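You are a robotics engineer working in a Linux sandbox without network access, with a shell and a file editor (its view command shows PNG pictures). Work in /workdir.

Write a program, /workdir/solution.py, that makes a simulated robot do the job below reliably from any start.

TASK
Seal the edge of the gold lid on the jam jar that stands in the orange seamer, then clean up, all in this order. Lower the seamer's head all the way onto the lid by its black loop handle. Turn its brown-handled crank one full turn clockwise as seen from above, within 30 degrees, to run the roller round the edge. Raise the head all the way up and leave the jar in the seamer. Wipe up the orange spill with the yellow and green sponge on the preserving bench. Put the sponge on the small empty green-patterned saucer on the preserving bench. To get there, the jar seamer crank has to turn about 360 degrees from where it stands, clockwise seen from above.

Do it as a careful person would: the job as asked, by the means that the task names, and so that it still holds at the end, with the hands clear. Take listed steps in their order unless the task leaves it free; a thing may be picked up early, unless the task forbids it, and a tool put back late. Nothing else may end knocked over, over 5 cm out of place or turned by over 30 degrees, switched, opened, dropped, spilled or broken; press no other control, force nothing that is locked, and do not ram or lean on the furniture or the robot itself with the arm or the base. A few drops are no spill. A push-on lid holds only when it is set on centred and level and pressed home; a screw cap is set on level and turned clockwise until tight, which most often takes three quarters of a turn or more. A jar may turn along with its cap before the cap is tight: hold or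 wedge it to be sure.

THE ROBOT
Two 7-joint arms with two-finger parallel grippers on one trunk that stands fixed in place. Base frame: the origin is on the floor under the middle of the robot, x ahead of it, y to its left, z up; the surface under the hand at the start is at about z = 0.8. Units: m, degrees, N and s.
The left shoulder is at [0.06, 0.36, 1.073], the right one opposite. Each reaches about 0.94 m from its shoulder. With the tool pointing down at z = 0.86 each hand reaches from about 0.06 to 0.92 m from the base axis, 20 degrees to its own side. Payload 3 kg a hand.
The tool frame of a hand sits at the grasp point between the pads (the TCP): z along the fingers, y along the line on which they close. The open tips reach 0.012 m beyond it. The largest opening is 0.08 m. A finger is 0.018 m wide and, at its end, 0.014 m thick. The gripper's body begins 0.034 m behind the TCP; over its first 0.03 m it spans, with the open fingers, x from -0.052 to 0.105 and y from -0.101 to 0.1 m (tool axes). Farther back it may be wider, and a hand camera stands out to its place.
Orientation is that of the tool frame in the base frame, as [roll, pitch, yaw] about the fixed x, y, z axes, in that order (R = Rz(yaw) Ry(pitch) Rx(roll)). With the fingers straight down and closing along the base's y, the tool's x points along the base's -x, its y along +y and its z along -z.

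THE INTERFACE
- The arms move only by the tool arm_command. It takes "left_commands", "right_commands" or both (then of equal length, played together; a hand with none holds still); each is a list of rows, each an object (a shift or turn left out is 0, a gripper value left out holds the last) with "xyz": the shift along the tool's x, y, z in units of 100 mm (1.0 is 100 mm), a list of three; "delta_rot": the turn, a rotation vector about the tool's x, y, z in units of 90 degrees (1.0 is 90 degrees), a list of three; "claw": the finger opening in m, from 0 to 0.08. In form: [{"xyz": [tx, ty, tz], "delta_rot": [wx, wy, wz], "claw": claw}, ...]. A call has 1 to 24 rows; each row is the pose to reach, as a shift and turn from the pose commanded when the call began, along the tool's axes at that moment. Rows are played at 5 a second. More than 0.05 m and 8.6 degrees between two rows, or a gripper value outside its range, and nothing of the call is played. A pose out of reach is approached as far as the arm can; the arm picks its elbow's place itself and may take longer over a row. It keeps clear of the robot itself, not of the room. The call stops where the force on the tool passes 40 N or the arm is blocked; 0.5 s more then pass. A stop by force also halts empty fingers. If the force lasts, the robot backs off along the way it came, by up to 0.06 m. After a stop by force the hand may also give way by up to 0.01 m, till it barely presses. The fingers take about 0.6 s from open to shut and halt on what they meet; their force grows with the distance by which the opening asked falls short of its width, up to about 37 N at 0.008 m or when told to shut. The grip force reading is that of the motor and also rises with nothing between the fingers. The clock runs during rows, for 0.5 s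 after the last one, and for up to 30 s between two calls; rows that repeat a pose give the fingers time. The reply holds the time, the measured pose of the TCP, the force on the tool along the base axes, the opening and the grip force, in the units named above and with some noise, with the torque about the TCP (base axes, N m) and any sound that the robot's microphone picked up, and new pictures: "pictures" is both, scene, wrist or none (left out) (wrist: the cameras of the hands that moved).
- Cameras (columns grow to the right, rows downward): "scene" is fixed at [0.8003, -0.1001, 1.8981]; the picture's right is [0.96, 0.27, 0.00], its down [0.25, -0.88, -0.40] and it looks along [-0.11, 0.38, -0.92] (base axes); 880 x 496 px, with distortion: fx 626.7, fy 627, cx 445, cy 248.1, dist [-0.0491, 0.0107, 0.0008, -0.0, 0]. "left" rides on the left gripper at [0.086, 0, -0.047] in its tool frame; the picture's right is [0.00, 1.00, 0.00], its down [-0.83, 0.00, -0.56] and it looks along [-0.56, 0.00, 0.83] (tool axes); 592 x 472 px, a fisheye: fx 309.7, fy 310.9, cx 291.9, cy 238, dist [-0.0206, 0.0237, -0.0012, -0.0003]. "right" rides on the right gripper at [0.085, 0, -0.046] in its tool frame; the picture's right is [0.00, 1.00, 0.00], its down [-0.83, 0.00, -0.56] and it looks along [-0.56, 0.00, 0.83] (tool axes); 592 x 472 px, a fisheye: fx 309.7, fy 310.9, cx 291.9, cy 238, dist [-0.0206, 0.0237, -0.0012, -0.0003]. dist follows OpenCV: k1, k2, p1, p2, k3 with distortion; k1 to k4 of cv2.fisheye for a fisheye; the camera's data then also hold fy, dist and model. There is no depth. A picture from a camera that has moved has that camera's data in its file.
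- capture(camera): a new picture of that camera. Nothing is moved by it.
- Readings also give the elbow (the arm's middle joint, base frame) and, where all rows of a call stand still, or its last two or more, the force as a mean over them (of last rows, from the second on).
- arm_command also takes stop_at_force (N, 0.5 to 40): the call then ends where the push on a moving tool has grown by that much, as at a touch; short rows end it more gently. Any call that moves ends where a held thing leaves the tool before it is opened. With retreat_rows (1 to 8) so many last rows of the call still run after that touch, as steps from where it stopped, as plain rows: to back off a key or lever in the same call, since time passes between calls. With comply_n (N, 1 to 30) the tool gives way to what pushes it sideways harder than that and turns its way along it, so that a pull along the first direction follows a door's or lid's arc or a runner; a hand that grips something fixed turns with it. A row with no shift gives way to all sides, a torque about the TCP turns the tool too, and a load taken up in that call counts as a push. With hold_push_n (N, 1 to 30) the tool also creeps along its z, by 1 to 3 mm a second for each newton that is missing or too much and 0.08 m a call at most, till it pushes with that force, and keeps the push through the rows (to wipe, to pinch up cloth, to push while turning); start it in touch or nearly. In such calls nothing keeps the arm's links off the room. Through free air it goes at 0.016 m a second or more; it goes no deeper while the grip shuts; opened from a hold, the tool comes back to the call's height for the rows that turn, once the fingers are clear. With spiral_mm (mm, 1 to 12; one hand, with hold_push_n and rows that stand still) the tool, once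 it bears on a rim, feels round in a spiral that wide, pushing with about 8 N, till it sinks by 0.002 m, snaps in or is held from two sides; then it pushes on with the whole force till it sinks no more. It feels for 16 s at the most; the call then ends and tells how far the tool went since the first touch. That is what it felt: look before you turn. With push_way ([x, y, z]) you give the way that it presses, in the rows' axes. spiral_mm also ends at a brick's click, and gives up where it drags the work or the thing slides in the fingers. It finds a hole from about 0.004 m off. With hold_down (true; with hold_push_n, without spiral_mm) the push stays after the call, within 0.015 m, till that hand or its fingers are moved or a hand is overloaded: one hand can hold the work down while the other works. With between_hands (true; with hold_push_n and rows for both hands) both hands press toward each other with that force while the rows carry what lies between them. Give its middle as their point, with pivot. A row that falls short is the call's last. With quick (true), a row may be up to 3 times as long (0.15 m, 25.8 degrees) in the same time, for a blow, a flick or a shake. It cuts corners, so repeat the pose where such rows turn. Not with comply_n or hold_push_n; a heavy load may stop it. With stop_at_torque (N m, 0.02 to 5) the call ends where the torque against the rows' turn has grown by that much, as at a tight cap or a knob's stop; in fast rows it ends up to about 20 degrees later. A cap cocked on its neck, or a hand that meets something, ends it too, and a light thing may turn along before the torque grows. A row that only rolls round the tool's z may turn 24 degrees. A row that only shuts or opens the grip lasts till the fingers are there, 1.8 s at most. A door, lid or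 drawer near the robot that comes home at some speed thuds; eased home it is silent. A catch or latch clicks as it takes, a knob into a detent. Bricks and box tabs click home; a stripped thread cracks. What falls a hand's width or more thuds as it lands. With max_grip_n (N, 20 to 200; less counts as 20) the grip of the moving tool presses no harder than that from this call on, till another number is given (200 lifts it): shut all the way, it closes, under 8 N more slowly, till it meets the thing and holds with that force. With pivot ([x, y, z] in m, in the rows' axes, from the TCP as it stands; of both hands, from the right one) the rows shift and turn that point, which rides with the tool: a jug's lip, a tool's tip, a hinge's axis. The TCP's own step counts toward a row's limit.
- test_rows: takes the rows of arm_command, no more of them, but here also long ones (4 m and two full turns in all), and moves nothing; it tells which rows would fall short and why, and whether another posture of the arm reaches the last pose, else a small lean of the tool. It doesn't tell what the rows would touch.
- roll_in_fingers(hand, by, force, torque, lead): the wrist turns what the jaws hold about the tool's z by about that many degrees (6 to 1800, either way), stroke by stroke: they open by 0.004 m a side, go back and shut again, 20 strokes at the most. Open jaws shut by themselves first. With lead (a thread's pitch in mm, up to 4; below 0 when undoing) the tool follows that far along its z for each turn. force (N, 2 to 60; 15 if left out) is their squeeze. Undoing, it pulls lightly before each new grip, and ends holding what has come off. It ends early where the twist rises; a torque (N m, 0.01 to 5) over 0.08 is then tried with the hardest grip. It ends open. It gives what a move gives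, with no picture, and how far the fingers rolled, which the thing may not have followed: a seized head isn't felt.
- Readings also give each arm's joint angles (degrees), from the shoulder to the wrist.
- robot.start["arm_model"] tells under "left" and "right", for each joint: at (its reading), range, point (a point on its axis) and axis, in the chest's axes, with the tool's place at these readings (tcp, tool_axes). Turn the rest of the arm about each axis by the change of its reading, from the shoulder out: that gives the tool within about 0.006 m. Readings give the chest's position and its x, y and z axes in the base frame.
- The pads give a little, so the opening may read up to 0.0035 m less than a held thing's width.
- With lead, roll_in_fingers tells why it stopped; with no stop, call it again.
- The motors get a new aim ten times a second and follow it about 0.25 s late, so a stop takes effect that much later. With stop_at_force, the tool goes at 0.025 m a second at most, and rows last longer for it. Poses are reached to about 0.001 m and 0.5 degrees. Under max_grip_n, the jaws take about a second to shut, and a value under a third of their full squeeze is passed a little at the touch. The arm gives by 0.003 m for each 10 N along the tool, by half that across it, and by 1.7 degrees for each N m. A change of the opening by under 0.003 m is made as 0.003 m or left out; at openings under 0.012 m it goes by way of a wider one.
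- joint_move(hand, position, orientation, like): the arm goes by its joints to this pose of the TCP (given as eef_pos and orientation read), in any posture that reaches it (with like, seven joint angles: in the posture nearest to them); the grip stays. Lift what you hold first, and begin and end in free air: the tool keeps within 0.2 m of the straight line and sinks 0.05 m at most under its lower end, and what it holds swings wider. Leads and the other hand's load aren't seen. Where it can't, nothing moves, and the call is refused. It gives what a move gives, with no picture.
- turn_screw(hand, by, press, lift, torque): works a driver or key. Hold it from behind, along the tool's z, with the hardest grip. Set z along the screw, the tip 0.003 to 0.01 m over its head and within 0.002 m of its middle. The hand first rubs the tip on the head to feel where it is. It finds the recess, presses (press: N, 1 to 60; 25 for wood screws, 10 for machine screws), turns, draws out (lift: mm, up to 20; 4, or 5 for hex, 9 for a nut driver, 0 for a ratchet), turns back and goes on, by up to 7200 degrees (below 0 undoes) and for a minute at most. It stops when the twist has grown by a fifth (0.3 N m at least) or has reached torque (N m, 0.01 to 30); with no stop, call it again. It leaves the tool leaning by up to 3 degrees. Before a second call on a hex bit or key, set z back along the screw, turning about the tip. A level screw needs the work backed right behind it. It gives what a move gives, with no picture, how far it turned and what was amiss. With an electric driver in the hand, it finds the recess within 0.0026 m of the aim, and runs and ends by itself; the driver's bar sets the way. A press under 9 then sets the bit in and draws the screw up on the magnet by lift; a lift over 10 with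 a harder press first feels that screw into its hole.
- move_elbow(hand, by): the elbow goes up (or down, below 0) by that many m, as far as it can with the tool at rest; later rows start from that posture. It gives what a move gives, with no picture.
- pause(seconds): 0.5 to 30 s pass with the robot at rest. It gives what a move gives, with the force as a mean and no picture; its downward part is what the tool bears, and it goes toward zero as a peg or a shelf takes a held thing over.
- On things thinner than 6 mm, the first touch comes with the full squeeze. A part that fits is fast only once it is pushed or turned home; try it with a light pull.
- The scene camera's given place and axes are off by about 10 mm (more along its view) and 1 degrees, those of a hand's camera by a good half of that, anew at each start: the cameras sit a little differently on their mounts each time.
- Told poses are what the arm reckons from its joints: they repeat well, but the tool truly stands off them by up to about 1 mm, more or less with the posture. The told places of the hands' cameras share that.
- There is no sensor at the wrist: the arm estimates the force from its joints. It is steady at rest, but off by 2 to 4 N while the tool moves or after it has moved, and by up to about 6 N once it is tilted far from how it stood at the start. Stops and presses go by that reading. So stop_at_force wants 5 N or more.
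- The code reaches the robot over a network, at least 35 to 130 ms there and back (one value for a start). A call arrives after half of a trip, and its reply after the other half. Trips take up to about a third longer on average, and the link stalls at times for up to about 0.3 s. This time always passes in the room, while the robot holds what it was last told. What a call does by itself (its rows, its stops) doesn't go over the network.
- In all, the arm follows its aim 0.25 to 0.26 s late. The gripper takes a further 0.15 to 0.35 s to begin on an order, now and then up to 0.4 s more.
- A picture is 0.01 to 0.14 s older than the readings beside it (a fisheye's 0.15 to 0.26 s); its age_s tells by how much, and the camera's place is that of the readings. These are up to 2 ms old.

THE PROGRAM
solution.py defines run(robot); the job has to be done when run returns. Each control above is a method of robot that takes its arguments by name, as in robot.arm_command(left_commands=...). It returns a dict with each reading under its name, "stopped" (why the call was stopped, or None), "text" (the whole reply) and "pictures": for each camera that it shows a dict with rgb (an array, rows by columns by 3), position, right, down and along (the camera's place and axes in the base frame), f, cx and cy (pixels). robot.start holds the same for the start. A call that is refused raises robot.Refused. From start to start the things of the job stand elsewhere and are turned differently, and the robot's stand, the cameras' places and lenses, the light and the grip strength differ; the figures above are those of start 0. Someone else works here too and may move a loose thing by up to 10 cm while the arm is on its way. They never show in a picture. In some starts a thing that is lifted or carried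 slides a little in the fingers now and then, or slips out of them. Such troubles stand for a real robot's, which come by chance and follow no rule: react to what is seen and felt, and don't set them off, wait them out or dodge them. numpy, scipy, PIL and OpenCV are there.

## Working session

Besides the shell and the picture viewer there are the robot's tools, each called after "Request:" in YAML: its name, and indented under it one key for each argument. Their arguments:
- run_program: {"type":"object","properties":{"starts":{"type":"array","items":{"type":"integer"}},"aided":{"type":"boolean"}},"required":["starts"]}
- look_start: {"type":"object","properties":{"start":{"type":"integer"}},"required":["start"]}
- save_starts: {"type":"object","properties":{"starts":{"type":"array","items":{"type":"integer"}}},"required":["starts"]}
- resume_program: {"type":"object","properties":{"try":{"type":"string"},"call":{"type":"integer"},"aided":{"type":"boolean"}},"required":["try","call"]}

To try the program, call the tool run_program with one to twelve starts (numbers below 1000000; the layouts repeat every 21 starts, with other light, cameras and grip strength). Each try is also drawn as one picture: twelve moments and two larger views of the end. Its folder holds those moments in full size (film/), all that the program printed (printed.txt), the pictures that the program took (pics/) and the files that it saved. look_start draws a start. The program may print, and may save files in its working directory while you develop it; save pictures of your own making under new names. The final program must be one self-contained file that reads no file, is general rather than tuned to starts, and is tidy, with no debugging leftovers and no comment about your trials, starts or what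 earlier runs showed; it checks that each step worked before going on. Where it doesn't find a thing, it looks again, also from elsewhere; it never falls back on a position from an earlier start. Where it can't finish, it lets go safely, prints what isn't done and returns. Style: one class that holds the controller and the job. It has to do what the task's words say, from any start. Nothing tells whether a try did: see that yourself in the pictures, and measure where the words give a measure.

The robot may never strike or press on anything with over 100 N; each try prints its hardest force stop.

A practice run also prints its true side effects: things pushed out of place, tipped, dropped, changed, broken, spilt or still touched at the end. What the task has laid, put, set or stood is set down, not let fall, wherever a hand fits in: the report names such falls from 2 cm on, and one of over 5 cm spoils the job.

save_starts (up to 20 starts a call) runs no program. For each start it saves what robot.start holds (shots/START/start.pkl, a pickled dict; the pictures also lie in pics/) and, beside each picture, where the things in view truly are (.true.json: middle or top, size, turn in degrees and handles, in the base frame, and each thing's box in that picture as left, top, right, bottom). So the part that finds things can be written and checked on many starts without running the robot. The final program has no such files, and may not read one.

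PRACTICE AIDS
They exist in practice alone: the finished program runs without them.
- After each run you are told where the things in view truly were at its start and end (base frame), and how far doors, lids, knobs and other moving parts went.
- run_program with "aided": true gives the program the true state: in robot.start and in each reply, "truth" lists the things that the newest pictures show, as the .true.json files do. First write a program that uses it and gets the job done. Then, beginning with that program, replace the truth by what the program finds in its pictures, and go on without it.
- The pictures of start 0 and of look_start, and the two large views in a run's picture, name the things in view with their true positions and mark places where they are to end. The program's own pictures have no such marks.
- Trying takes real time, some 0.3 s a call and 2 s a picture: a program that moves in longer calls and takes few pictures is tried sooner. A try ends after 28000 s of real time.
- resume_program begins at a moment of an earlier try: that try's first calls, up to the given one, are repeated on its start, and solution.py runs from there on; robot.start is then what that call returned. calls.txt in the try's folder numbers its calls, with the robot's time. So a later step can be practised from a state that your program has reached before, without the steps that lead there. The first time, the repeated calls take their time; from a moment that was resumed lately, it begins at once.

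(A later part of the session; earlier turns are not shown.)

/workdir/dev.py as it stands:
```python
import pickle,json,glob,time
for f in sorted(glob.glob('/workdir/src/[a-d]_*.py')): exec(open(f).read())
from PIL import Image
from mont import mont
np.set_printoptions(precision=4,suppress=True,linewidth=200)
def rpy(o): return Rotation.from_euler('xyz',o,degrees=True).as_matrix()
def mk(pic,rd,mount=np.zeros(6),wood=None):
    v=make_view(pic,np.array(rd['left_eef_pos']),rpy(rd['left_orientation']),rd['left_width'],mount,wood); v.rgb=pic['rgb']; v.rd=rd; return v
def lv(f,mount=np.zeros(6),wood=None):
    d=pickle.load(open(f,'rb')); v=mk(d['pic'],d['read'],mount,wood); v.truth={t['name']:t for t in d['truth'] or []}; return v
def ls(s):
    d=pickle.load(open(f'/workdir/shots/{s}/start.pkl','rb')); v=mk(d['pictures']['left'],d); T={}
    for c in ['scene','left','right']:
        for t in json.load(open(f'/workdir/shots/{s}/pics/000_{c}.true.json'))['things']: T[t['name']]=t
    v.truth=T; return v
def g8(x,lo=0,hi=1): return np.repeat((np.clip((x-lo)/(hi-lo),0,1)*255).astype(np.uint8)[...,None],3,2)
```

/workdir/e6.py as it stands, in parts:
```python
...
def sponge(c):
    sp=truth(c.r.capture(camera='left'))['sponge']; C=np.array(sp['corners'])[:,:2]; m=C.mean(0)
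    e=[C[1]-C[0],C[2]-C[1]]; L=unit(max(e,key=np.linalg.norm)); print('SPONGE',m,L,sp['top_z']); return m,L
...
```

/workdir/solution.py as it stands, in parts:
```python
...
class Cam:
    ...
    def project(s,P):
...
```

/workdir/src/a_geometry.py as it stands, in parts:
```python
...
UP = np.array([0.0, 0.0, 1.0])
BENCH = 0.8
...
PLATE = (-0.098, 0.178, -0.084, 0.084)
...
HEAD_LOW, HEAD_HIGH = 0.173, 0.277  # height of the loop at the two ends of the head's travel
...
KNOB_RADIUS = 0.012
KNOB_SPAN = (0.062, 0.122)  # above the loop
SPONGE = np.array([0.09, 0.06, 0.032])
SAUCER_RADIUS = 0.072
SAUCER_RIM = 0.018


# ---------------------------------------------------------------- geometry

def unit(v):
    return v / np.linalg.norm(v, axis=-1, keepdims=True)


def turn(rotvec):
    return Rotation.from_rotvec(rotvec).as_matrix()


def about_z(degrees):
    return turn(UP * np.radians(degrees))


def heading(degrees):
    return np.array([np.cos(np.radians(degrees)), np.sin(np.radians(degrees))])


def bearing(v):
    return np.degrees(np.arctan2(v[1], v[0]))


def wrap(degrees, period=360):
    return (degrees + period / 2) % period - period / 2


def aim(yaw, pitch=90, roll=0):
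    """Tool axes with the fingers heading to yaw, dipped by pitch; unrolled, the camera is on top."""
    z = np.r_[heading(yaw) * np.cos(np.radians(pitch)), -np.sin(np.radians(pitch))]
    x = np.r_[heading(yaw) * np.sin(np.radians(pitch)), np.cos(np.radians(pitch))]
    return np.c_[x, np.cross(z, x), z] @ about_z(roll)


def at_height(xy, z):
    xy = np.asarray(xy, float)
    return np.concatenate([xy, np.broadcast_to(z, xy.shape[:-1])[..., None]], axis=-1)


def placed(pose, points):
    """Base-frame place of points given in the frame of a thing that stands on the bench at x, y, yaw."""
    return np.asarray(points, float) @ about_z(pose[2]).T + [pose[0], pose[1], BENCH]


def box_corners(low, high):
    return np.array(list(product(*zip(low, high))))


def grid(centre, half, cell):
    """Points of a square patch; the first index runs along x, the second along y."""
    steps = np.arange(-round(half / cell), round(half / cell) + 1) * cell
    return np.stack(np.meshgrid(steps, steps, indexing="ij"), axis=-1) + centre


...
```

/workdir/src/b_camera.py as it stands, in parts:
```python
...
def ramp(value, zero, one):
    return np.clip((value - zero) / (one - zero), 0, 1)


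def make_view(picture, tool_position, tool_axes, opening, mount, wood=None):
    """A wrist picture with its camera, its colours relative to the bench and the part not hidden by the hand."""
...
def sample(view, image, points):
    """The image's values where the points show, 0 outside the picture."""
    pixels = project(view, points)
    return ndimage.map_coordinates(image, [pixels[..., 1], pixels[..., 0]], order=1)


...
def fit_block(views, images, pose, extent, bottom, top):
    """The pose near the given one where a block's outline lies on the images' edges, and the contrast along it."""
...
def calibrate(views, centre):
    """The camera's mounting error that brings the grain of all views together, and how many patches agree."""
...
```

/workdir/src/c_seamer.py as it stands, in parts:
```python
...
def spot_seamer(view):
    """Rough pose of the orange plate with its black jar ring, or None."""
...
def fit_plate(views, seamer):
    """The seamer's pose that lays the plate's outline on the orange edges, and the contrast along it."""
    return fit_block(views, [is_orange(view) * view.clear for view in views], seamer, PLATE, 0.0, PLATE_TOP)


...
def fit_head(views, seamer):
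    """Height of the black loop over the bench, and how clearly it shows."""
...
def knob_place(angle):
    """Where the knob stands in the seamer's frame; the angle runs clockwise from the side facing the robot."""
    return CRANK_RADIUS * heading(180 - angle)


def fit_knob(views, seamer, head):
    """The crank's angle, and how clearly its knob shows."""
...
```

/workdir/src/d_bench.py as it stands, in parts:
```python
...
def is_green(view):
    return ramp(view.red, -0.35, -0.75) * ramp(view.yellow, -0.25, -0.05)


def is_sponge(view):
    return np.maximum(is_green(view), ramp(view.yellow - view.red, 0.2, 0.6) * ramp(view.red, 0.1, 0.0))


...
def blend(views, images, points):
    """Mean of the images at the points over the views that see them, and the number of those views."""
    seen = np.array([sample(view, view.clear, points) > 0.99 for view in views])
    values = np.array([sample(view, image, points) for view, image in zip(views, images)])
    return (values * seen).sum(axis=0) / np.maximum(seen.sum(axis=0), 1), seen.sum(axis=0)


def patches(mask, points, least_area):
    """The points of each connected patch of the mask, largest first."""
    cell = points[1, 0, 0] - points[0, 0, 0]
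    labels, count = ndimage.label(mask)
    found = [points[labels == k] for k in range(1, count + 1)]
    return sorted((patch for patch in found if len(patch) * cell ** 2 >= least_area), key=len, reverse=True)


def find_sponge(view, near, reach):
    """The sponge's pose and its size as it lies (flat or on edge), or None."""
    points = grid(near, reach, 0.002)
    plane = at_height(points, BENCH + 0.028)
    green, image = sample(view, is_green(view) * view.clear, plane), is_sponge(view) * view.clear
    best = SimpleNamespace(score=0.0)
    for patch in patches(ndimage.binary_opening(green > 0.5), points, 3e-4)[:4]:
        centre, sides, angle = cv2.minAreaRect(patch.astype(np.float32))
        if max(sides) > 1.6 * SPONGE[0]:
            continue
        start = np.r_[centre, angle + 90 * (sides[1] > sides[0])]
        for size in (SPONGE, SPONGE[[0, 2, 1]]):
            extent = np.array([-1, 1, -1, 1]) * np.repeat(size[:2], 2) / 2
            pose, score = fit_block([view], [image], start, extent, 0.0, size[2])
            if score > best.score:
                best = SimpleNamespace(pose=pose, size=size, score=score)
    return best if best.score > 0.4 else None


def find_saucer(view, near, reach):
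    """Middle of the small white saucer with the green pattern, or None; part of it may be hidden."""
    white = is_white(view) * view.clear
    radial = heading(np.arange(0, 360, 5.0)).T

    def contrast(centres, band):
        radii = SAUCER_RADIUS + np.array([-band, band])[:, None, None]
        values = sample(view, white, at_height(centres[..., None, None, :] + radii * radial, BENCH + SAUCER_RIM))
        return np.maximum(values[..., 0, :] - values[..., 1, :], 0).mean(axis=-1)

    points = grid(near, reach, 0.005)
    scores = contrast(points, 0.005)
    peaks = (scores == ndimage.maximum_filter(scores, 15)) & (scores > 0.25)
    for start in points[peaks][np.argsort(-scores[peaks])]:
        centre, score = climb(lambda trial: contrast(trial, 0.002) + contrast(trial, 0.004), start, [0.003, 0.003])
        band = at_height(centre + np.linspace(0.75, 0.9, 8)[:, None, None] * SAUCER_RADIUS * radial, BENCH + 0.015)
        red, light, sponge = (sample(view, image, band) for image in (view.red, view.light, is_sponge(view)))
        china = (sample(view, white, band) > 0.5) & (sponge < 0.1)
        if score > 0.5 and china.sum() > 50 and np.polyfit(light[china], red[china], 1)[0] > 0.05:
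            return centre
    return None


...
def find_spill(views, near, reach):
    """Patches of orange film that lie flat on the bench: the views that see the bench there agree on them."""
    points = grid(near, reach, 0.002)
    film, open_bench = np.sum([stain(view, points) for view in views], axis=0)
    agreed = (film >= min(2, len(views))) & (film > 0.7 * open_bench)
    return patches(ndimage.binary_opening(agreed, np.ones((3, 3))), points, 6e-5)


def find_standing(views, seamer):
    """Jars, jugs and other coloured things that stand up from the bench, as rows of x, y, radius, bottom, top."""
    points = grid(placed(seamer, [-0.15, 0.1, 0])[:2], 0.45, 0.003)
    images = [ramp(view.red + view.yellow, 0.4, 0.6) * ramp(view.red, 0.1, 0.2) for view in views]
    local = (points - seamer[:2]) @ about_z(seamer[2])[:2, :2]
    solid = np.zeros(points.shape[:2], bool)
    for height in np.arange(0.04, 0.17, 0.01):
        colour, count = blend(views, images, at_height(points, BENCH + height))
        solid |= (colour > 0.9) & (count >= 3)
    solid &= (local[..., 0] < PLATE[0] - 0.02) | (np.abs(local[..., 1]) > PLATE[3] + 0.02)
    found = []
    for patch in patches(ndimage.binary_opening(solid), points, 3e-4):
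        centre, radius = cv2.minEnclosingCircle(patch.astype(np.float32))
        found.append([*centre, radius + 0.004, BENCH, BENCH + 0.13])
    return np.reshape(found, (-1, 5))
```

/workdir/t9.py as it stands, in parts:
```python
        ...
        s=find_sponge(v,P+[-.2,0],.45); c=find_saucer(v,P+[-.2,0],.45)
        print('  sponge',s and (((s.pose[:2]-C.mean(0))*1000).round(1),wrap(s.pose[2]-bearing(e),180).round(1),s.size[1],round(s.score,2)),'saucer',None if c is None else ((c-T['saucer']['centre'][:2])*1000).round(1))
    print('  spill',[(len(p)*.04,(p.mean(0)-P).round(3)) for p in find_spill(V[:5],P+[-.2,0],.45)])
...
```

```bash
cd /workdir && sed -i 's/^SAUCER_RADIUS = .*/SAUCER_RADIUS = 0.0745/' src/a_geometry.py && python - <<'E'
s=open('src/d_bench.py').read()
i=s.index('def find_sponge'); j=s.index('def find_saucer')
s=s[:i]+'''def overlap(view, image, pose, size):
    """How well the outline of a box at this pose covers the image's patch there, from 0 to 1."""
    corners = box_corners(size * [-0.5, -0.5, 0], size * [0.5, 0.5, 1])
    points = placed(pose, np.vstack([np.linspace(a, b, 5) for a, b in combinations(corners, 2)]))
    outlines = np.zeros((2,) + image.shape, np.uint8)
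    for outline, scale in zip(outlines, (1.0, 1.6)):
        grown = points.mean(axis=0) + scale * (points - points.mean(axis=0))
        cv2.fillConvexPoly(outline, cv2.convexHull(np.round(project(view, grown)).astype(np.int32)), 1)
    inside, around = outlines > 0
    return ((image > 0.4) & inside).sum() / max(((image > 0.4) & around | inside).sum(), 1)


def find_sponge(view, near, reach):
    """The sponge's pose, its size as it lies (flat or on edge) and how well that fits, or None."""
    points = grid(near, reach, 0.002)
    green, whole = is_green(view) * view.clear, is_sponge(view) * view.clear
    seen = sample(view, green, at_height(points, BENCH + 0.028)) > 0.5
    found = []
    for patch in patches(ndimage.binary_opening(seen), points, 3e-4)[:4]:
        centre, sides, angle = cv2.minAreaRect(patch.astype(np.float32))
        if max(sides) > 1.6 * SPONGE[0]:
            continue
        start = np.r_[centre, angle + 90 * (sides[1] > sides[0])]
        for image, size, bottom in ((green, SPONGE, SPONGE[2] - SCOURER), (whole, SPONGE, 0.0),
                                    (whole, SPONGE[[0, 2, 1]], 0.0)):
            extent = np.array([-1, 1, -1, 1]) * np.repeat(size[:2], 2) / 2
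            pose = fit_block([view], [image], start, extent, bottom, size[2])[0]
            found.append(SimpleNamespace(pose=pose, size=size, fit=overlap(view, whole, pose, size)))
            if found[-1].fit > 0.85:
                break
    return max((sponge for sponge in found if sponge.fit > 0.5), key=lambda sponge: sponge.fit, default=None)


'''+s[j:]
i=s.index('def find_standing')
s=s[:i]+'''def map_bench(views, seamer, saucer):
    """Maps of the distance to what is in the way: of a sliding sponge, of a low hand and of a hand up in the air."""
    points = grid(placed(seamer, [-0.2, 0.05, 0])[:2], 0.48, MAP_CELL)
    x, y = np.moveaxis((points - seamer[:2]) @ about_z(seamer[2])[:2, :2], 2, 0)
    plate = (x > PLATE[0]) & (np.abs(y) < PLATE[3])
    machine = (np.hypot(x, y) < 0.052) | ((x > 0.01) & (y > -0.06) & (y < 0.082)) | (x > PLATE[1])

    coloured = [ramp(view.red + view.yellow, 0.4, 0.6) * ramp(view.red, 0.1, 0.2) for view in views]
    standing = np.zeros(x.shape, bool)
    for height in np.arange(0.04, 0.17, 0.01):
        colour, count = blend(views, coloured, at_height(points, BENCH + height))
        standing |= (colour > 0.9) & (count >= len(views) - 1)
    standing = ndimage.binary_opening(standing & ~ndimage.binary_dilation(plate, iterations=15), np.ones((3, 3)))
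    standing = ndimage.binary_dilation(standing, iterations=round(GLASS / MAP_CELL))

    level = [np.maximum(np.hypot(view.red - 0.05, view.yellow - 0.08) < 0.22, is_sponge(view)) for view in views]
    bare = ndimage.binary_closing(blend(views, level, at_height(points, BENCH))[0] > 0.45, np.ones((5, 5)))
    dish = np.linalg.norm(points - saucer, axis=-1) < SAUCER_RADIUS
    slide, low, high = (ndimage.distance_transform_edt(~blocked) * MAP_CELL - MAP_CELL / 2
                        for blocked in (~bare | plate | dish | standing, machine | standing, machine))
    return SimpleNamespace(origin=points[0, 0], slide=slide, low=low, high=high)

'''
open('src/d_bench.py','w').write(s)
s=open('src/a_geometry.py').read()
s=s.replace('SAUCER_RADIUS =','SCOURER = 0.01  # thickness of the green layer\nSAUCER_RADIUS =').replace('SAUCER_RIM = 0.018\n','''SAUCER_RIM = 0.018
GLASS = 0.006  # how far a jar reaches beyond the jam in it
MAP_CELL = 0.003

SHOULDER = np.array([0.06, 0.36])
FINGER_DEPTH = 0.01  # the grasp point goes this far under the sponge's top
CARRY = 0.035  # the sponge travels this far over the bench
HOVER = BENCH + 0.16  # the finger tips clear the jars at this height
MARGIN = 0.012
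''')
open('src/a_geometry.py','w').write(s)
E
cat > src/e_job.py <<'E'

# ---------------------------------------------------------------- room for the hand

def rectangle(x0, x1, y0, y1):
    along = [np.linspace(a, b, int(np.ceil((b - a) / 0.008)) + 1) for a, b in ((x0, x1), (y0, y1))]
    return np.array(list(product(*along)))


WRIST_RADIUS = 0.055
HAND = np.vstack([rectangle(-0.032, 0.032, -0.102, 0.102), rectangle(-0.052, 0.105, -0.03, 0.03)])
WRIST = WRIST_RADIUS * heading(np.arange(0, 360, 10.0)).T


def room(maps, layer, shape, poses):
    """Least distance from a flat shape, laid at each x, y, yaw, to what the map's layer holds."""
    poses = np.atleast_2d(poses)
    along, across = heading(poses[:, 2]).T[:, None], heading(poses[:, 2] + 90).T[:, None]
    points = poses[:, None, :2] + shape[:, :1] * along + shape[:, 1:] * across
    return ndimage.map_coordinates(layer, np.moveaxis(points - maps.origin, 2, 0) / MAP_CELL, order=1, mode="nearest").min()


def footprint(size):
    return rectangle(-size[0] / 2, size[0] / 2, -size[1] / 2, size[1] / 2)


def headings_at(xy, yaw):
    """The equivalents of this yaw that the last wrist joint allows with the fingers pointing down at xy."""
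    return [yaw + k for k in (-720, -360, 0, 360, 720) if -18 <= yaw + k - bearing(xy - SHOULDER) <= 285]


# ---------------------------------------------------------------- the job

class SeamerJob:
    """Does the whole job with the left arm and its camera; the right arm only makes room."""

    def __init__(self, robot):
        self.robot = robot
        self.reply = robot.start
        self.position, self.axes = self.measured()  # the commanded pose
        self.yaw = None  # unwrapped heading of the camera while the fingers point down
        self.mount, self.wood = np.zeros(6), None
        self.seamer = self.head = self.crank = None
        self.sponge = self.saucer = self.spill = self.soiled = self.maps = None
        self.carrying = False

    def run(self):
        steps = [("find the seamer", self.find_seamer), ("lower the head", self.lower_head),
                 ("turn the crank", self.turn_crank), ("raise the head", self.raise_head),
                 ("wipe up the spill and put the sponge on the saucer", self.clean_up)]
        for done, (_, step) in enumerate(steps):
            try:
                step()
            except (RuntimeError, self.robot.Refused) as trouble:
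                self.let_go()
                print(f"Stopped: {trouble}. Not done: {'; '.join(name for name, _ in steps[done:])}.")
                return
        print("The lid is sealed, the spill is wiped up and the sponge lies on the saucer.")

    def let_go(self):
        """Set down what the hand carries, open it and draw it back."""
        try:
            if self.carrying and self.holds_sponge():
                self.feel(at_height(self.position[:2], BENCH + 0.015), 5)
            self.grip(min(self.opening() + 0.045, 0.08))
            self.feel(self.position - 0.1 * self.axes[:, 2], 20)
        except self.robot.Refused as refusal:
            print(f"The hand could not be drawn back: {refusal}")

    # ------------------------------------------------------------ moving and looking

    def measured(self, hand="left"):
        axes = Rotation.from_euler("xyz", self.reply[f"{hand}_orientation"], degrees=True).as_matrix()
        return np.array(self.reply[f"{hand}_eef_pos"], float), axes

    def opening(self):
        return self.reply["left_width"]

    @staticmethod
    def line(start, end, step):
        """Poses from start to end, short enough to be rows."""
        shift, twist = end[0] - start[0], Rotation.from_matrix(start[1].T @ end[1]).as_rotvec()
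        count = int(max(1, np.ceil(np.linalg.norm(shift) / step), np.ceil(np.degrees(np.linalg.norm(twist)) / 5.5)))
        return [(start[0] + shift * k, start[1] @ turn(twist * k)) for k in np.arange(1, count + 1) / count]

    @staticmethod
    def rows(start, poses, opening=None):
        position, axes = start
        claw = {} if opening is None else {"claw": float(opening)}
        return [{"xyz": (axes.T @ (to_position - position) * 10).tolist(),
                 "delta_rot": (Rotation.from_matrix(axes.T @ to_axes).as_rotvec(degrees=True) / 90).tolist(), **claw}
                for to_position, to_axes in poses]

    def play(self, poses, opening=None, **options):
        """Take the hand through the poses; False if it was stopped on the way."""
        for first in range(0, len(poses), 24):
            part = poses[first:first + 24]
            self.reply = self.robot.arm_command(left_commands=self.rows((self.position, self.axes), part, opening), **options)
            if self.reply["stopped"]:
                self.position, axes = self.measured()
                if "stop_at_force" not in options:
                    self.axes = axes
                return False
            self.position, self.axes = part[-1]
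        return True

    def move(self, position, axes=None, opening=None, step=0.03):
        """Go straight through free air to a pose, and take up any drift of the commanded pose."""
        goal = (np.asarray(position, float), self.axes if axes is None else axes)
        for _ in range(2):
            if not self.play(self.line((self.position, self.axes), goal, step) + [goal], opening):
                if self.carrying and not self.holds_sponge():
                    return
                raise RuntimeError("the arm was stopped on its way")
            now = self.measured()
            if np.linalg.norm(now[0] - goal[0]) < 0.002 and Rotation.from_matrix(now[1].T @ goal[1]).magnitude() < 0.015:
                return
            self.position, self.axes = now

    def feel(self, position, force):
        """Go slowly to a position; False if the hand met something first."""
        return self.play(self.line((self.position, self.axes), (np.asarray(position, float), self.axes), 0.01),
                         stop_at_force=force)

    def grip(self, opening, force=None):
        self.play([(self.position, self.axes)] * 3, opening, **({} if force is None else {"max_grip_n": force}))
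        return self.opening()

    def view_of(self, picture):
        return make_view(picture, *self.measured(), self.opening(), self.mount, self.wood)

    def look(self):
        self.reply = self.robot.pause(seconds=0.5)
        return self.view_of(self.robot.capture(camera="left")["pictures"]["left"])

    def pose_at_seamer(self, place, yaw, pitch=90, roll=0):
        return placed(self.seamer, place), aim(self.seamer[2] + yaw, pitch, roll)

    def look_from(self, place, yaw, pitch=90, roll=0):
        self.move(*self.pose_at_seamer(place, yaw, pitch, roll))
        return self.look()

    # ------------------------------------------------------------ the seamer

    def park_right_arm(self):
        start = self.measured("right")
        poses = self.line(start, (np.array([0.40, -0.33, 1.30]), start[1]), 0.03)
        self.reply = self.robot.arm_command(right_commands=self.rows(start, poses[:24]))
        if self.reply["stopped"]:
            raise RuntimeError("the right arm could not make room")

    def find_seamer(self):
        first = self.view_of(self.robot.start["pictures"]["left"])
        self.park_right_arm()
        self.seamer = spot_seamer(first)
        for y, yaw in ((0.3, 150), (0.05, 180), (0.55, 180)):
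            if self.seamer is None:
                self.move([0.52, y, BENCH + 0.42], aim(yaw))
                first = self.look()
                self.seamer = spot_seamer(first)
        if self.seamer is None:
            raise RuntimeError("the seamer is nowhere to be seen")
        self.wood = first.wood

        views = [first, self.look_from([-0.27, -0.03, 0.25], 160), self.look_from([-0.28, 0.06, 0.30], 90),
                 self.look_from([-0.28, -0.02, 0.32], 5, 60), self.look_from_front()]
        self.mount, agreeing = calibrate(views, placed(self.seamer, [-0.15, 0.03, 0])[:2])
        self.seamer, contrast = fit_plate(views, self.seamer)
        if agreeing < 60 or contrast < 0.15:
            raise RuntimeError("the pictures of the seamer do not agree")
        self.see_head(views[-1])
        self.crank = self.see_crank(views[-1])

    def look_from_front(self):
        return self.look_from([-0.2, 0.05, 0.37], -4, 35)

    def see_head(self, view):
        self.head, clarity = fit_head([view], self.seamer)
        if clarity < 0.2:
            self.head, clarity = fit_head([self.look_from([-0.17, 0.14, 0.35], -10, 35, -80)], self.seamer)
        if clarity < 0.2:
            raise RuntimeError("the loop handle cannot be seen")

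    def see_crank(self, view):
        """The crank's angle from the front view and from a second one beside it."""
        views = [view, self.look_from([-0.2, -0.04, 0.35], 8, 38)]
        angle, clarity = fit_knob(views, self.seamer, self.head)
        if clarity < 0.3:
            raise RuntimeError("the crank's handle cannot be seen")
        return angle

    def face_loop(self):
        """Stand off the loop's front corner, one finger over the other, and see how high it is."""
        corner, axes = self.pose_at_seamer([0.025, 0.071, self.head], -35, 25, -90)
        self.move(corner - 0.1 * axes[:, 2], axes)
        self.see_head(self.look())

    def slide_head(self, push, height):
        """Take the loop, drive it to an end of its travel with push, let go and see that it stays there."""
        self.move(*self.pose_at_seamer([-0.17, 0.14, 0.35], -10, 35, -80), opening=0.045)
        self.face_loop()
        for _ in range(3):
            corner, axes = self.pose_at_seamer([0.025, 0.071, self.head], -35, 25, -90)
            self.move(corner - 0.035 * axes[:, 2], axes, step=0.02)
            at_end = self.feel(corner, 10) and 0.011 < self.grip(0.0, 30) < 0.027 and push()
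            self.head = self.measured()[0][2] - BENCH
            self.grip(0.045)
            self.move(self.measured()[0] - 0.06 * axes[:, 2], axes, step=0.015)
            felt = self.head
            self.face_loop()
            if at_end and abs(self.head - felt) < 0.004 and abs(self.head - height) < 0.008:
                self.move(*self.pose_at_seamer([-0.19, 0.15, 0.35], -10, 38, -80))
                return
        raise RuntimeError("the head does not go to the end of its travel")

    def push_head_down(self):
        return not self.feel(at_height(self.position[:2], BENCH + HEAD_LOW - 0.025), 15)

    def pull_head_up(self):
        """Lift against the slide's friction, the last bit in small steps until the head rises no more."""
        near_top = at_height(self.position[:2], max(self.position[2] + 0.01, BENCH + HEAD_HIGH))
        if not self.play(self.line((self.position, self.axes), (near_top, self.axes), 0.005)):
            return False
        for _ in range(14):
            before = self.measured()[0][2]
            if not self.play([(self.position + 0.002 * UP, self.axes)] * 2):
                return False
            height = self.measured()[0][2]
            if height - before < 0.0006 and height > BENCH + HEAD_HIGH - 0.005:
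                return self.play([(at_height(self.position[:2], height + 0.004), self.axes)] * 2)
        return False

    def lower_head(self):
        self.slide_head(self.push_head_down, HEAD_LOW)

    def raise_head(self):
        self.slide_head(self.pull_head_up, HEAD_HIGH)

    def knob_pose(self, angle, swing, stroke):
        """The hand on the knob, flatter in strokes on the far side, where the column is close."""
        position = placed(self.seamer, [*knob_place(angle), self.head + KNOB_SPAN[1] - 0.024])
        return position, aim(bearing(self.seamer[:2] - SHOULDER) + 4 + swing, 36 + 10 * np.cos(np.radians(stroke)))

    def wind(self, angle, goal):
        """Walk the knob from angle to goal in short strokes, with a new grip for each; returns the angle felt."""
        position, axes = self.knob_pose(angle, 0, angle)
        self.move(position - 0.07 * axes[:, 2], axes, opening=0.05)
        reached = self.feel(position, 10)
        for _ in range(40):
            if not reached or abs(goal - angle) < 4:
                break
            stroke = np.clip(goal - angle + 2 * np.sign(goal - angle), -22, 22)
            middle = angle + stroke / 2
            self.move(*self.knob_pose(angle, stroke / 2, middle), step=0.005)
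            if not 0.017 < self.grip(0.0, 25) < 0.027:
                break
            poses = [self.knob_pose(angle + stroke * k, stroke * (0.5 - k), middle) for k in np.linspace(0, 1, 8)[1:]]
            reached = self.play(poses) and self.opening() > 0.017
            felt = 180 - bearing(self.measured()[0][:2] - self.seamer[:2]) + self.seamer[2]
            angle += wrap(felt - angle)
            self.grip(0.05)
        self.grip(0.05)
        self.move(self.measured()[0] - 0.07 * self.axes[:, 2], step=0.015)
        return angle

    def turn_crank(self):
        goal = self.crank + 360
        for _ in range(5):
            felt = self.wind(self.crank, goal)
            view = self.look_from_front()
            self.see_head(view)
            self.crank = felt + wrap(self.see_crank(view) - felt)
            if self.head > HEAD_LOW + 0.008:
                self.lower_head()
            if abs(self.crank - goal) < 10:
                return
        raise RuntimeError("the crank does not come round")

    # ------------------------------------------------------------ the hand over the bench

    def hand_room(self, poses, height):
        """Least gap round the hand, fingers down at this height, over a list of x, y, yaw."""
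        poses = np.atleast_2d(poses)
        knob = placed(self.seamer, [*knob_place(self.crank), 0])[:2]
        return min(room(self.maps, self.maps.high if height >= HOVER else self.maps.low, HAND, poses),
                   room(self.maps, self.maps.high, WRIST, poses),
                   np.linalg.norm(poses[:, :2] - knob, axis=1).min() - WRIST_RADIUS - KNOB_RADIUS - MARGIN)

    def sweep(self, xy, height, yaw, opening=None):
        """Go straight to a place with the fingers down, turning the long way round if the wrist needs it."""
        start, end = np.r_[self.position, self.yaw], np.r_[xy, height, yaw]
        for pose in np.linspace(start, end, int(abs(yaw - self.yaw) // 120) + 2)[1:]:
            self.move(pose[:3], aim(pose[3]), opening)
        self.yaw = yaw

    def glide(self, xy, height, yaw, opening=None):
        """Go to a place by the lowest and shortest way that leaves room, turning the hand where it fits."""
        start, end = np.r_[self.position[:2], self.yaw], np.r_[xy, yaw]
        turning_places = placed(self.seamer, at_height(grid([-0.27, -0.03], 0.05, 0.05).reshape(-1, 2), 0.0))[:, :2]
        ways = [[start, end]] + [[start, np.r_[place, self.yaw], np.r_[place, yaw], end] for place in sorted(
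            [start[:2], end[:2], *turning_places], key=lambda p: np.linalg.norm(p - start[:2]) + np.linalg.norm(p - xy))]
        options = []
        for level, way in product((height, max(height, HOVER)), ways):
            gap = min(self.hand_room(np.linspace(a, b, 40), level) for a, b in zip(way, way[1:]))
            options.append((min(gap, 2 * MARGIN, self.hand_room(start, level) - 0.002,
                                self.hand_room(end, level) - 0.002) >= min(gap, 2 * MARGIN) - 1, gap, level, way))
        tightest = min(2 * MARGIN, self.hand_room([start, end], height)) - 0.003
        _, gap, level, way = max(options, key=lambda option: min(option[1], tightest))
        if gap <= 0:
            raise RuntimeError("there is no free way for the hand")
        if abs(self.position[2] - level) > 0.004:
            self.sweep(start[:2], level, self.yaw)
        for corner in way[1:]:
            self.sweep(corner[:2], level, corner[2], opening)
        if level != height:
            self.sweep(xy, height, yaw)

    def face_bench(self):
        """Turn the fingers down and bring the elbow back over the hand."""
        self.yaw = self.seamer[2] + 90
        self.move(*self.pose_at_seamer([-0.28, 0.16, 0.32], 90), opening=0.08)
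        side = bearing(self.position[:2] - SHOULDER)
        self.reply = self.robot.joint_move(
            hand="left", position=self.position.tolist(), like=[-side, 0, 0, 115, 0, 65, self.yaw - 180 - side],
            orientation=Rotation.from_matrix(self.axes).as_euler("xyz", degrees=True).tolist())

    def survey(self):
        """Find the sponge, the saucer, what there is of the spill and what stands about."""
        if self.position[2] < HOVER + 0.05:
            self.glide(placed(self.seamer, [-0.27, -0.03, 0])[:2], HOVER, self.seamer[2] + 135, opening=0.08)
        middle = placed(self.seamer, [-0.2, 0.05, 0])[:2]
        stands = [(-0.27, 0.12, 0.32, 90), (-0.26, -0.04, 0.27, 135), (-0.32, 0.04, 0.36, 190),
                  (-0.26, 0.26, 0.36, 100), (-0.3, -0.12, 0.36, 230)]
        views, sponges, saucers = [], [], []
        for x, y, height, yaw in stands:
            self.sweep(placed(self.seamer, [x, y, 0])[:2], BENCH + height, self.seamer[2] + yaw)
            views.append(self.look())
            sponges += filter(None, [find_sponge(views[-1], middle, 0.45)])
            saucers += [centre for centre in [find_saucer(views[-1], middle, 0.45)] if centre is not None]
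            if len(views) >= 3 and sponges and saucers and self.see_spill(views, middle):
                self.sponge = max(sponges, key=lambda sponge: sponge.fit)
                self.saucer = np.median(saucers, axis=0)
                self.maps = map_bench(views, self.seamer, self.saucer)
                return
        missing = "sponge" if not sponges else "saucer" if not saucers else "spill"
        raise RuntimeError(f"the {missing} is nowhere to be seen")

    def see_spill(self, views, middle):
        """Note where orange film lies; False if the spill has never been seen."""
        if self.soiled is None:
            away = [patch for patch in find_spill(views, middle, 0.45) if len(patch) > 150
                    and min(cv2.minAreaRect(patch.astype(np.float32))[1]) > 0.025]
            if not away:
                return False
            self.soiled = away[0]
        centre = self.soiled.mean(axis=0)
        reach = np.linalg.norm(self.soiled - centre, axis=1).max() + 0.02
        left = [patch for patch in find_spill(views, centre, 0.15) if np.linalg.norm(patch.mean(axis=0) - centre) < reach]
        self.spill = np.vstack(left) if left else None
        return True

    # ------------------------------------------------------------ the sponge

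    def best_grasp(self, pose):
        """The x, y, yaw at which to take a sponge lying at this pose across its width, and the room there."""
        options = []
        for flip, askew, off_centre in product((0, 180), (0, -10, 10), (0, -0.01, 0.01)):
            xy = pose[:2] + off_centre * heading(pose[2])
            for yaw in headings_at(xy, pose[2] + flip + askew):
                gap = self.hand_room([*xy, yaw], BENCH)
                cost = abs(askew) / 2000 + abs(off_centre) / 2 + abs(yaw - 150) / 100000
                options.append((min(gap, 2 * MARGIN) - cost, np.r_[xy, yaw], gap))
        return max(options, key=lambda option: option[0])[1:]

    def best_nudge(self):
        """Start, end and yaw of a push with the shut fingers that brings the sponge to where the hand fits, or None."""
        pose, size = self.sponge.pose, self.sponge.size
        shape, options = footprint(size), []
        at_rest = room(self.maps, self.maps.slide, shape, pose)
        for side, distance in product(range(4), np.arange(0.03, 0.131, 0.01)):
            way = heading(pose[2] + 90 * side)
            goal = pose + np.r_[distance * way, 0]
            if room(self.maps, self.maps.slide, shape, np.linspace(pose, goal, 12)[4:]) < min(at_rest, 0.004):
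                continue
            if room(self.maps, self.maps.slide, shape, goal) < 0.002:
                continue
            afterwards = self.best_grasp(goal)[1]
            touch = pose[:2] - (size[side % 2] / 2 + 0.019) * way
            start, end = touch - 0.012 * way, touch + distance * way
            for askew in (-90, 90, -65, 65, -115, 115):
                for yaw in headings_at(touch, pose[2] + 90 * side + askew):
                    gap = min(self.hand_room(np.linspace([*start, yaw], [*end, yaw], 12), BENCH), afterwards - 0.006)
                    cost = distance / 20 + abs(abs(askew) - 90) / 6000 + 0.006 * (side % 2)
                    options.append((min(gap, 1.5 * MARGIN) - cost, gap, start, end, yaw))
        options = [option for option in options if option[1] > 0.004]
        return max(options, key=lambda option: option[0])[2:] if options else None

    def sponge_stayed(self):
        """Look at the sponge from close by and take its pose from there; False if it is not where it was."""
        before = self.sponge
        self.sponge = find_sponge(self.look(), before.pose[:2], 0.2)
        return (self.sponge is not None and self.sponge.fit > 0.7
                and np.linalg.norm(self.sponge.pose[:2] - before.pose[:2]) < 0.008
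                and abs(wrap(self.sponge.pose[2] - before.pose[2], 180)) < 6)

    def nudge_sponge(self, start, end, yaw):
        self.glide(start, HOVER, yaw, opening=0.0)
        if not self.sponge_stayed():
            return
        if self.feel(at_height(start, BENCH + 0.019), 6):
            self.feel(at_height(end, BENCH + 0.019), 8)
            self.sponge.pose[:2] += (np.linalg.norm(end - start) - 0.012) * unit(end - start)
            self.move(self.position - np.r_[0.006 * unit(end - start), 0])
        self.sweep(self.position[:2], HOVER, yaw)

    def holds_sponge(self):
        return 0.006 < self.opening() < 0.066

    def pick_sponge(self):
        """Take the sponge, first pushing it clear if the hand does not fit beside it; False if it must be sought anew."""
        for _ in range(6):
            if self.sponge is None:
                return False
            grasp, gap = self.best_grasp(self.sponge.pose)
            nudge = self.best_nudge() if gap < MARGIN else None
            if nudge:
                self.nudge_sponge(*nudge)
                continue
            if gap <= 0.002:
                raise RuntimeError("the hand does not fit round the sponge")
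            self.glide(grasp[:2], HOVER, grasp[2], opening=0.08)
            if not self.sponge_stayed():
                continue
            on_saucer = np.linalg.norm(self.sponge.pose[:2] - self.saucer) < SAUCER_RADIUS
            height = BENCH + self.sponge.size[2] - FINGER_DEPTH + 0.007 * on_saucer
            seen = self.sponge.pose
            grasp[:2] += seen[:2] - grasp[:2] - heading(seen[2]) * np.clip(heading(seen[2]) @ (seen[:2] - grasp[:2]), -0.01, 0.01)
            self.sweep(grasp[:2], HOVER, grasp[2])
            if self.feel(at_height(grasp[:2], height + 0.055), 6) and self.sponge_stayed():
                self.feel(at_height(grasp[:2], height), 6)
                if self.measured()[0][2] < height + 0.006:
                    self.grip(0.0, 20)
                    self.carrying = self.holds_sponge()
            if self.carrying:
                self.grip_height = self.measured()[0][2] - 0.007 * on_saucer
                self.sweep(grasp[:2], self.grip_height + CARRY, grasp[2])
                return self.holds_sponge()
            self.grip(0.08)
            self.sweep(self.position[:2], HOVER, grasp[2])
        return False

    def plan_wipe(self):
        """Yaw and zigzag of the sponge's middle that cover the spill and keep off the saucer and the seamer."""
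        shape, centre, options = footprint(self.sponge.size), self.spill.mean(axis=0), []
        for yaw in np.arange(0, 270, 15) + bearing(centre - SHOULDER):
            along, across = heading(yaw), heading(yaw + 90)
            u, v = (self.spill - centre) @ along, (self.spill - centre) @ across
            spare = max((np.ptp(u) + 0.03 - SPONGE[0]) / 2, 0.005)
            lanes = (u.min() + u.max()) / 2 + np.linspace(-spare, spare, 2 + int(spare / 0.03))
            ends = []
            for edge, way in ((v.min(), -1), (v.max(), 1)):
                for beyond in np.arange(0.02, -0.021, -0.005):
                    poses = [[*(centre + lane * along + (edge + way * beyond) * across), yaw] for lane in lanes]
                    gap = min(room(self.maps, self.maps.slide, shape, poses), self.hand_room(poses, BENCH) - MARGIN)
                    if gap > 0.005:
                        break
                ends.append((edge + way * beyond, beyond + 2 * min(gap - 0.005, 0)))
            (first, one), (last, other) = ends
            path = [centre + lane * along + end * across for lane in lanes for end in (first, last, first)]
            options.append((min(one, other) + (one + other) / 4 - spare / 2 - abs(yaw - self.yaw) / 20000, yaw, path))
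        return max(options, key=lambda option: option[0])[1:]

    def wipe(self):
        """Rub the sponge over the spill until a look shows none of it; False if the sponge is lost."""
        for _ in range(3):
            yaw, path = self.plan_wipe()
            self.glide(path[0], self.grip_height + CARRY, yaw)
            if not self.holds_sponge() or self.feel(at_height(path[0], BENCH + 0.013), 6):
                return False
            for corner in path[1:]:
                goal = (at_height(corner, self.position[2]), self.axes)
                going = self.play(self.line((self.position, self.axes), goal, 0.01), hold_push_n=6)
                self.position = at_height(self.position[:2], self.measured()[0][2])
                if not going:
                    break
            self.sweep(self.position[:2], self.grip_height + CARRY, yaw)
            if not self.holds_sponge():
                return False
            centre = self.soiled.mean(axis=0)
            self.glide(centre - 0.05 * heading(yaw), self.grip_height + 0.075, yaw)
            self.see_spill([self.look()], centre)
            if not self.holds_sponge() or self.spill is None:
                break
        return self.holds_sponge()

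    def put_on_saucer(self):
        """Set the sponge down in the saucer's middle, seen afresh from above it."""
        for _ in range(3):
            yaws = np.arange(0, 270, 15) + bearing(self.saucer - SHOULDER)
            yaw = max(yaws, key=lambda y: min(self.hand_room([*self.saucer, y], BENCH), 0.04) - abs(y - 135) / 20000)
            self.glide(self.saucer, self.grip_height + CARRY + 0.005, yaw)
            self.sweep(self.saucer, self.grip_height + 0.07, yaw)
            if not self.holds_sponge():
                return
            view = self.look()
            seen = find_saucer(view, self.saucer, 0.14)
            if seen is None:
                self.sweep(self.saucer, HOVER + 0.04, yaw)
                seen = find_saucer(self.look(), self.saucer, 0.2)
            if seen is None:
                raise RuntimeError("the saucer is nowhere to be seen")
            moved, self.saucer = np.linalg.norm(seen - self.saucer), seen
            if moved < 0.01:
                break
        self.sweep(self.saucer, self.grip_height + CARRY, yaw)
        self.feel(at_height(self.saucer, BENCH + 0.018), 5)

    def release_sponge(self):
        if self.holds_sponge():
            self.feel(at_height(self.position[:2], BENCH + 0.018), 4)
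        self.carrying = False
        self.grip(0.075)
        self.sweep(self.position[:2], max(HOVER, self.position[2]), self.yaw)

    def clean_up(self):
        self.face_bench()
        for _ in range(8):
            self.survey()
            if self.spill is None and np.linalg.norm(self.sponge.pose[:2] - self.saucer) < 0.018:
                return
            if self.pick_sponge() and (self.spill is None or self.wipe()):
                self.put_on_saucer()
            if self.carrying:
                self.release_sponge()
        raise RuntimeError("some spill is left" if self.spill is not None else "the sponge is not on the saucer")


def run(robot):
    SeamerJob(robot).run()
E
cat > debug.py <<'E'


# ---- development only
import pickle, sys
class Spy:
    def __init__(s, robot):
        s.r=robot; s.start=robot.start; s.Refused=robot.Refused; s.n=0; s.k=0; s.last=robot.start
        if robot.start.get('pictures',{}).get('left') is not None: s.dump(robot.start['pictures']['left'],robot.start.get('truth'))
    def dump(s,pic,truth):
        job=getattr(s,'job',None)
        pickle.dump({'pic':pic,'truth':truth,'mount':None if job is None else job.mount,'wood':None if job is None else job.wood,'seamer':None if job is None else job.seamer,'read':{k:v for k,v in s.last.items() if k not in('pictures','truth')}},open('w%02d.pkl'%s.k,'wb')); s.k+=1
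    def __getattr__(s,name):
        def call(**kw):
            r=getattr(s.r,name)(**kw); s.n+=1
            f=sys._getframe(1); st=[]
            while f and f.f_code.co_name!='run': st.append(f.f_code.co_name); f=f.f_back
            where='<'.join(x for x in st if x not in('play','clean_up'))
            if name=='capture': print(s.n,'PIC w%02d'%s.k,where); s.dump(r['pictures']['left'],r.get('truth')); return r
            s.last=r
            if name=='pause': return r
            extra=[x[:110] for x in r['text'].split('\n') if not x.startswith(('left_','right_','chest','t:','left joints allow','right joints allow'))]
            print(s.n,where,'t',r['t'],'p',r['left_eef_pos'],'F',r['left_ft_force'],'w',r['left_width'],'q',np.round(r['left_joint angles']).astype(int).tolist(),[t['now'] for t in r.get('truth',[]) if 'seamer' in t['name']] or '',extra or '')
            return r
        return call
def traced(f,name):
    def g(*a,**k):
        r=f(*a,**k)
        if name=='find_spill': print('   =',name,[(round(len(p)*.04,1),p.mean(0).round(3).tolist()) for p in r[:4]])
        else: print('   =',name,' '.join(repr(r).replace('array','').replace('np.float64','').replace('np.float32','').split())[:230])
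        return r
    return g
np.set_printoptions(precision=4,suppress=True)
for _n in ('spot_seamer','calibrate','fit_plate','fit_head','fit_knob','find_sponge','find_saucer','find_spill'): globals()[_n]=traced(globals()[_n],_n)
for _n in ('best_nudge','plan_wipe','wind'): setattr(SeamerJob,_n,traced(getattr(SeamerJob,_n),_n))
def run(robot):
    s=Spy(robot); s.job=SeamerJob(s); s.job.run()
E
cat > build.sh <<'E'
cd /workdir; cat src/[a-e]_*.py > clean.py
if [ "$1" = final ]; then cp clean.py solution.py; else cat clean.py debug.py $1 > solution.py; fi
python -m py_compile solution.py
E
sed -i 's/\[a-d\]_/[a-e]_/' dev.py; sh build.sh; sed -i 's/round(s.score,2)/round(s.fit,2)/; /find_standing/d' t9.py; python t9.py | grep -v spill
```

```text
011_start18 [-0.3 -0.5] 0.08 0.325
  sponge (array([ 3. , -1.7]), np.float64(1.8), np.float64(0.06), np.float64(0.91)) saucer [-0.7 -0.9]
  sponge (array([ 0.3, -0.4]), np.float64(0.5), np.float64(0.06), np.float64(0.96)) saucer [-0.4 -0.5]
  sponge (array([ 0.3, -0.8]), np.float64(0.5), np.float64(0.06), np.float64(0.95)) saucer [-0.5  0.1]
  sponge (array([-0.4, -1.1]), np.float64(0.5), np.float64(0.06), np.float64(0.94)) saucer [ 0.2 -1.4]
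  sponge (array([-0.1, -1.4]), np.float64(0.4), np.float64(0.06), np.float64(0.94)) saucer None
011_start13 [ 1.  -1.2] 0.03 0.329
  sponge (array([ 3., -1.]), np.float64(0.1), np.float64(0.06), np.float64(0.94)) saucer [ 0.5 -0.8]
  sponge (array([ 1.4, -1.3]), np.float64(-0.2), np.float64(0.06), np.float64(0.94)) saucer [ 0.7 -0.1]
  sponge (array([ 1.3, -1.3]), np.float64(-0.5), np.float64(0.06), np.float64(0.96)) saucer [0.6 0.5]
  sponge (array([ 1.4, -1.3]), np.float64(-0.2), np.float64(0.06), np.float64(0.96)) saucer [ 1.3 -0.9]
  sponge (array([30. , 16.9]), np.float64(-89.8), np.float64(0.032), np.float64(0.57)) saucer None
011_start5 [0.6 0.2] 0.02 0.324
  sponge (array([1.6, 0.1]), np.float64(0.3), np.float64(0.06), np.float64(0.97)) saucer [0.  1.4]
  sponge (array([ 3.2, -1.1]), np.float64(1.2), np.float64(0.06), np.float64(0.96)) saucer [0.8 1.4]
  sponge (array([ 1.1, -0.9]), np.float64(0.1), np.float64(0.06), np.float64(0.95)) saucer [1.  1.8]
  sponge (array([ 0.9, -2.1]), np.float64(0.4), np.float64(0.06), np.float64(0.92)) saucer [ 1.3 -0.8]
  sponge None saucer None
009_start9 [-0.2  1.8] 0.34 0.281
  sponge (array([2.7, 1. ]), np.float64(0.5), np.float64(0.06), np.float64(0.93)) saucer [0.4 1.2]
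  sponge (array([0.9, 1.9]), np.float64(0.1), np.float64(0.06), np.float64(0.96)) saucer [-0.3  1.9]
  sponge (array([0.6, 1.1]), np.float64(-0.1), np.float64(0.06), np.float64(0.95)) saucer [0.8 2. ]
  sponge (array([0.1, 0.3]), np.float64(0.3), np.float64(0.06), np.float64(0.93)) saucer [ 1.1 -0.3]
  sponge (array([-0.3, -1.9]), np.float64(0.3), np.float64(0.06), np.float64(0.94)) saucer None
```

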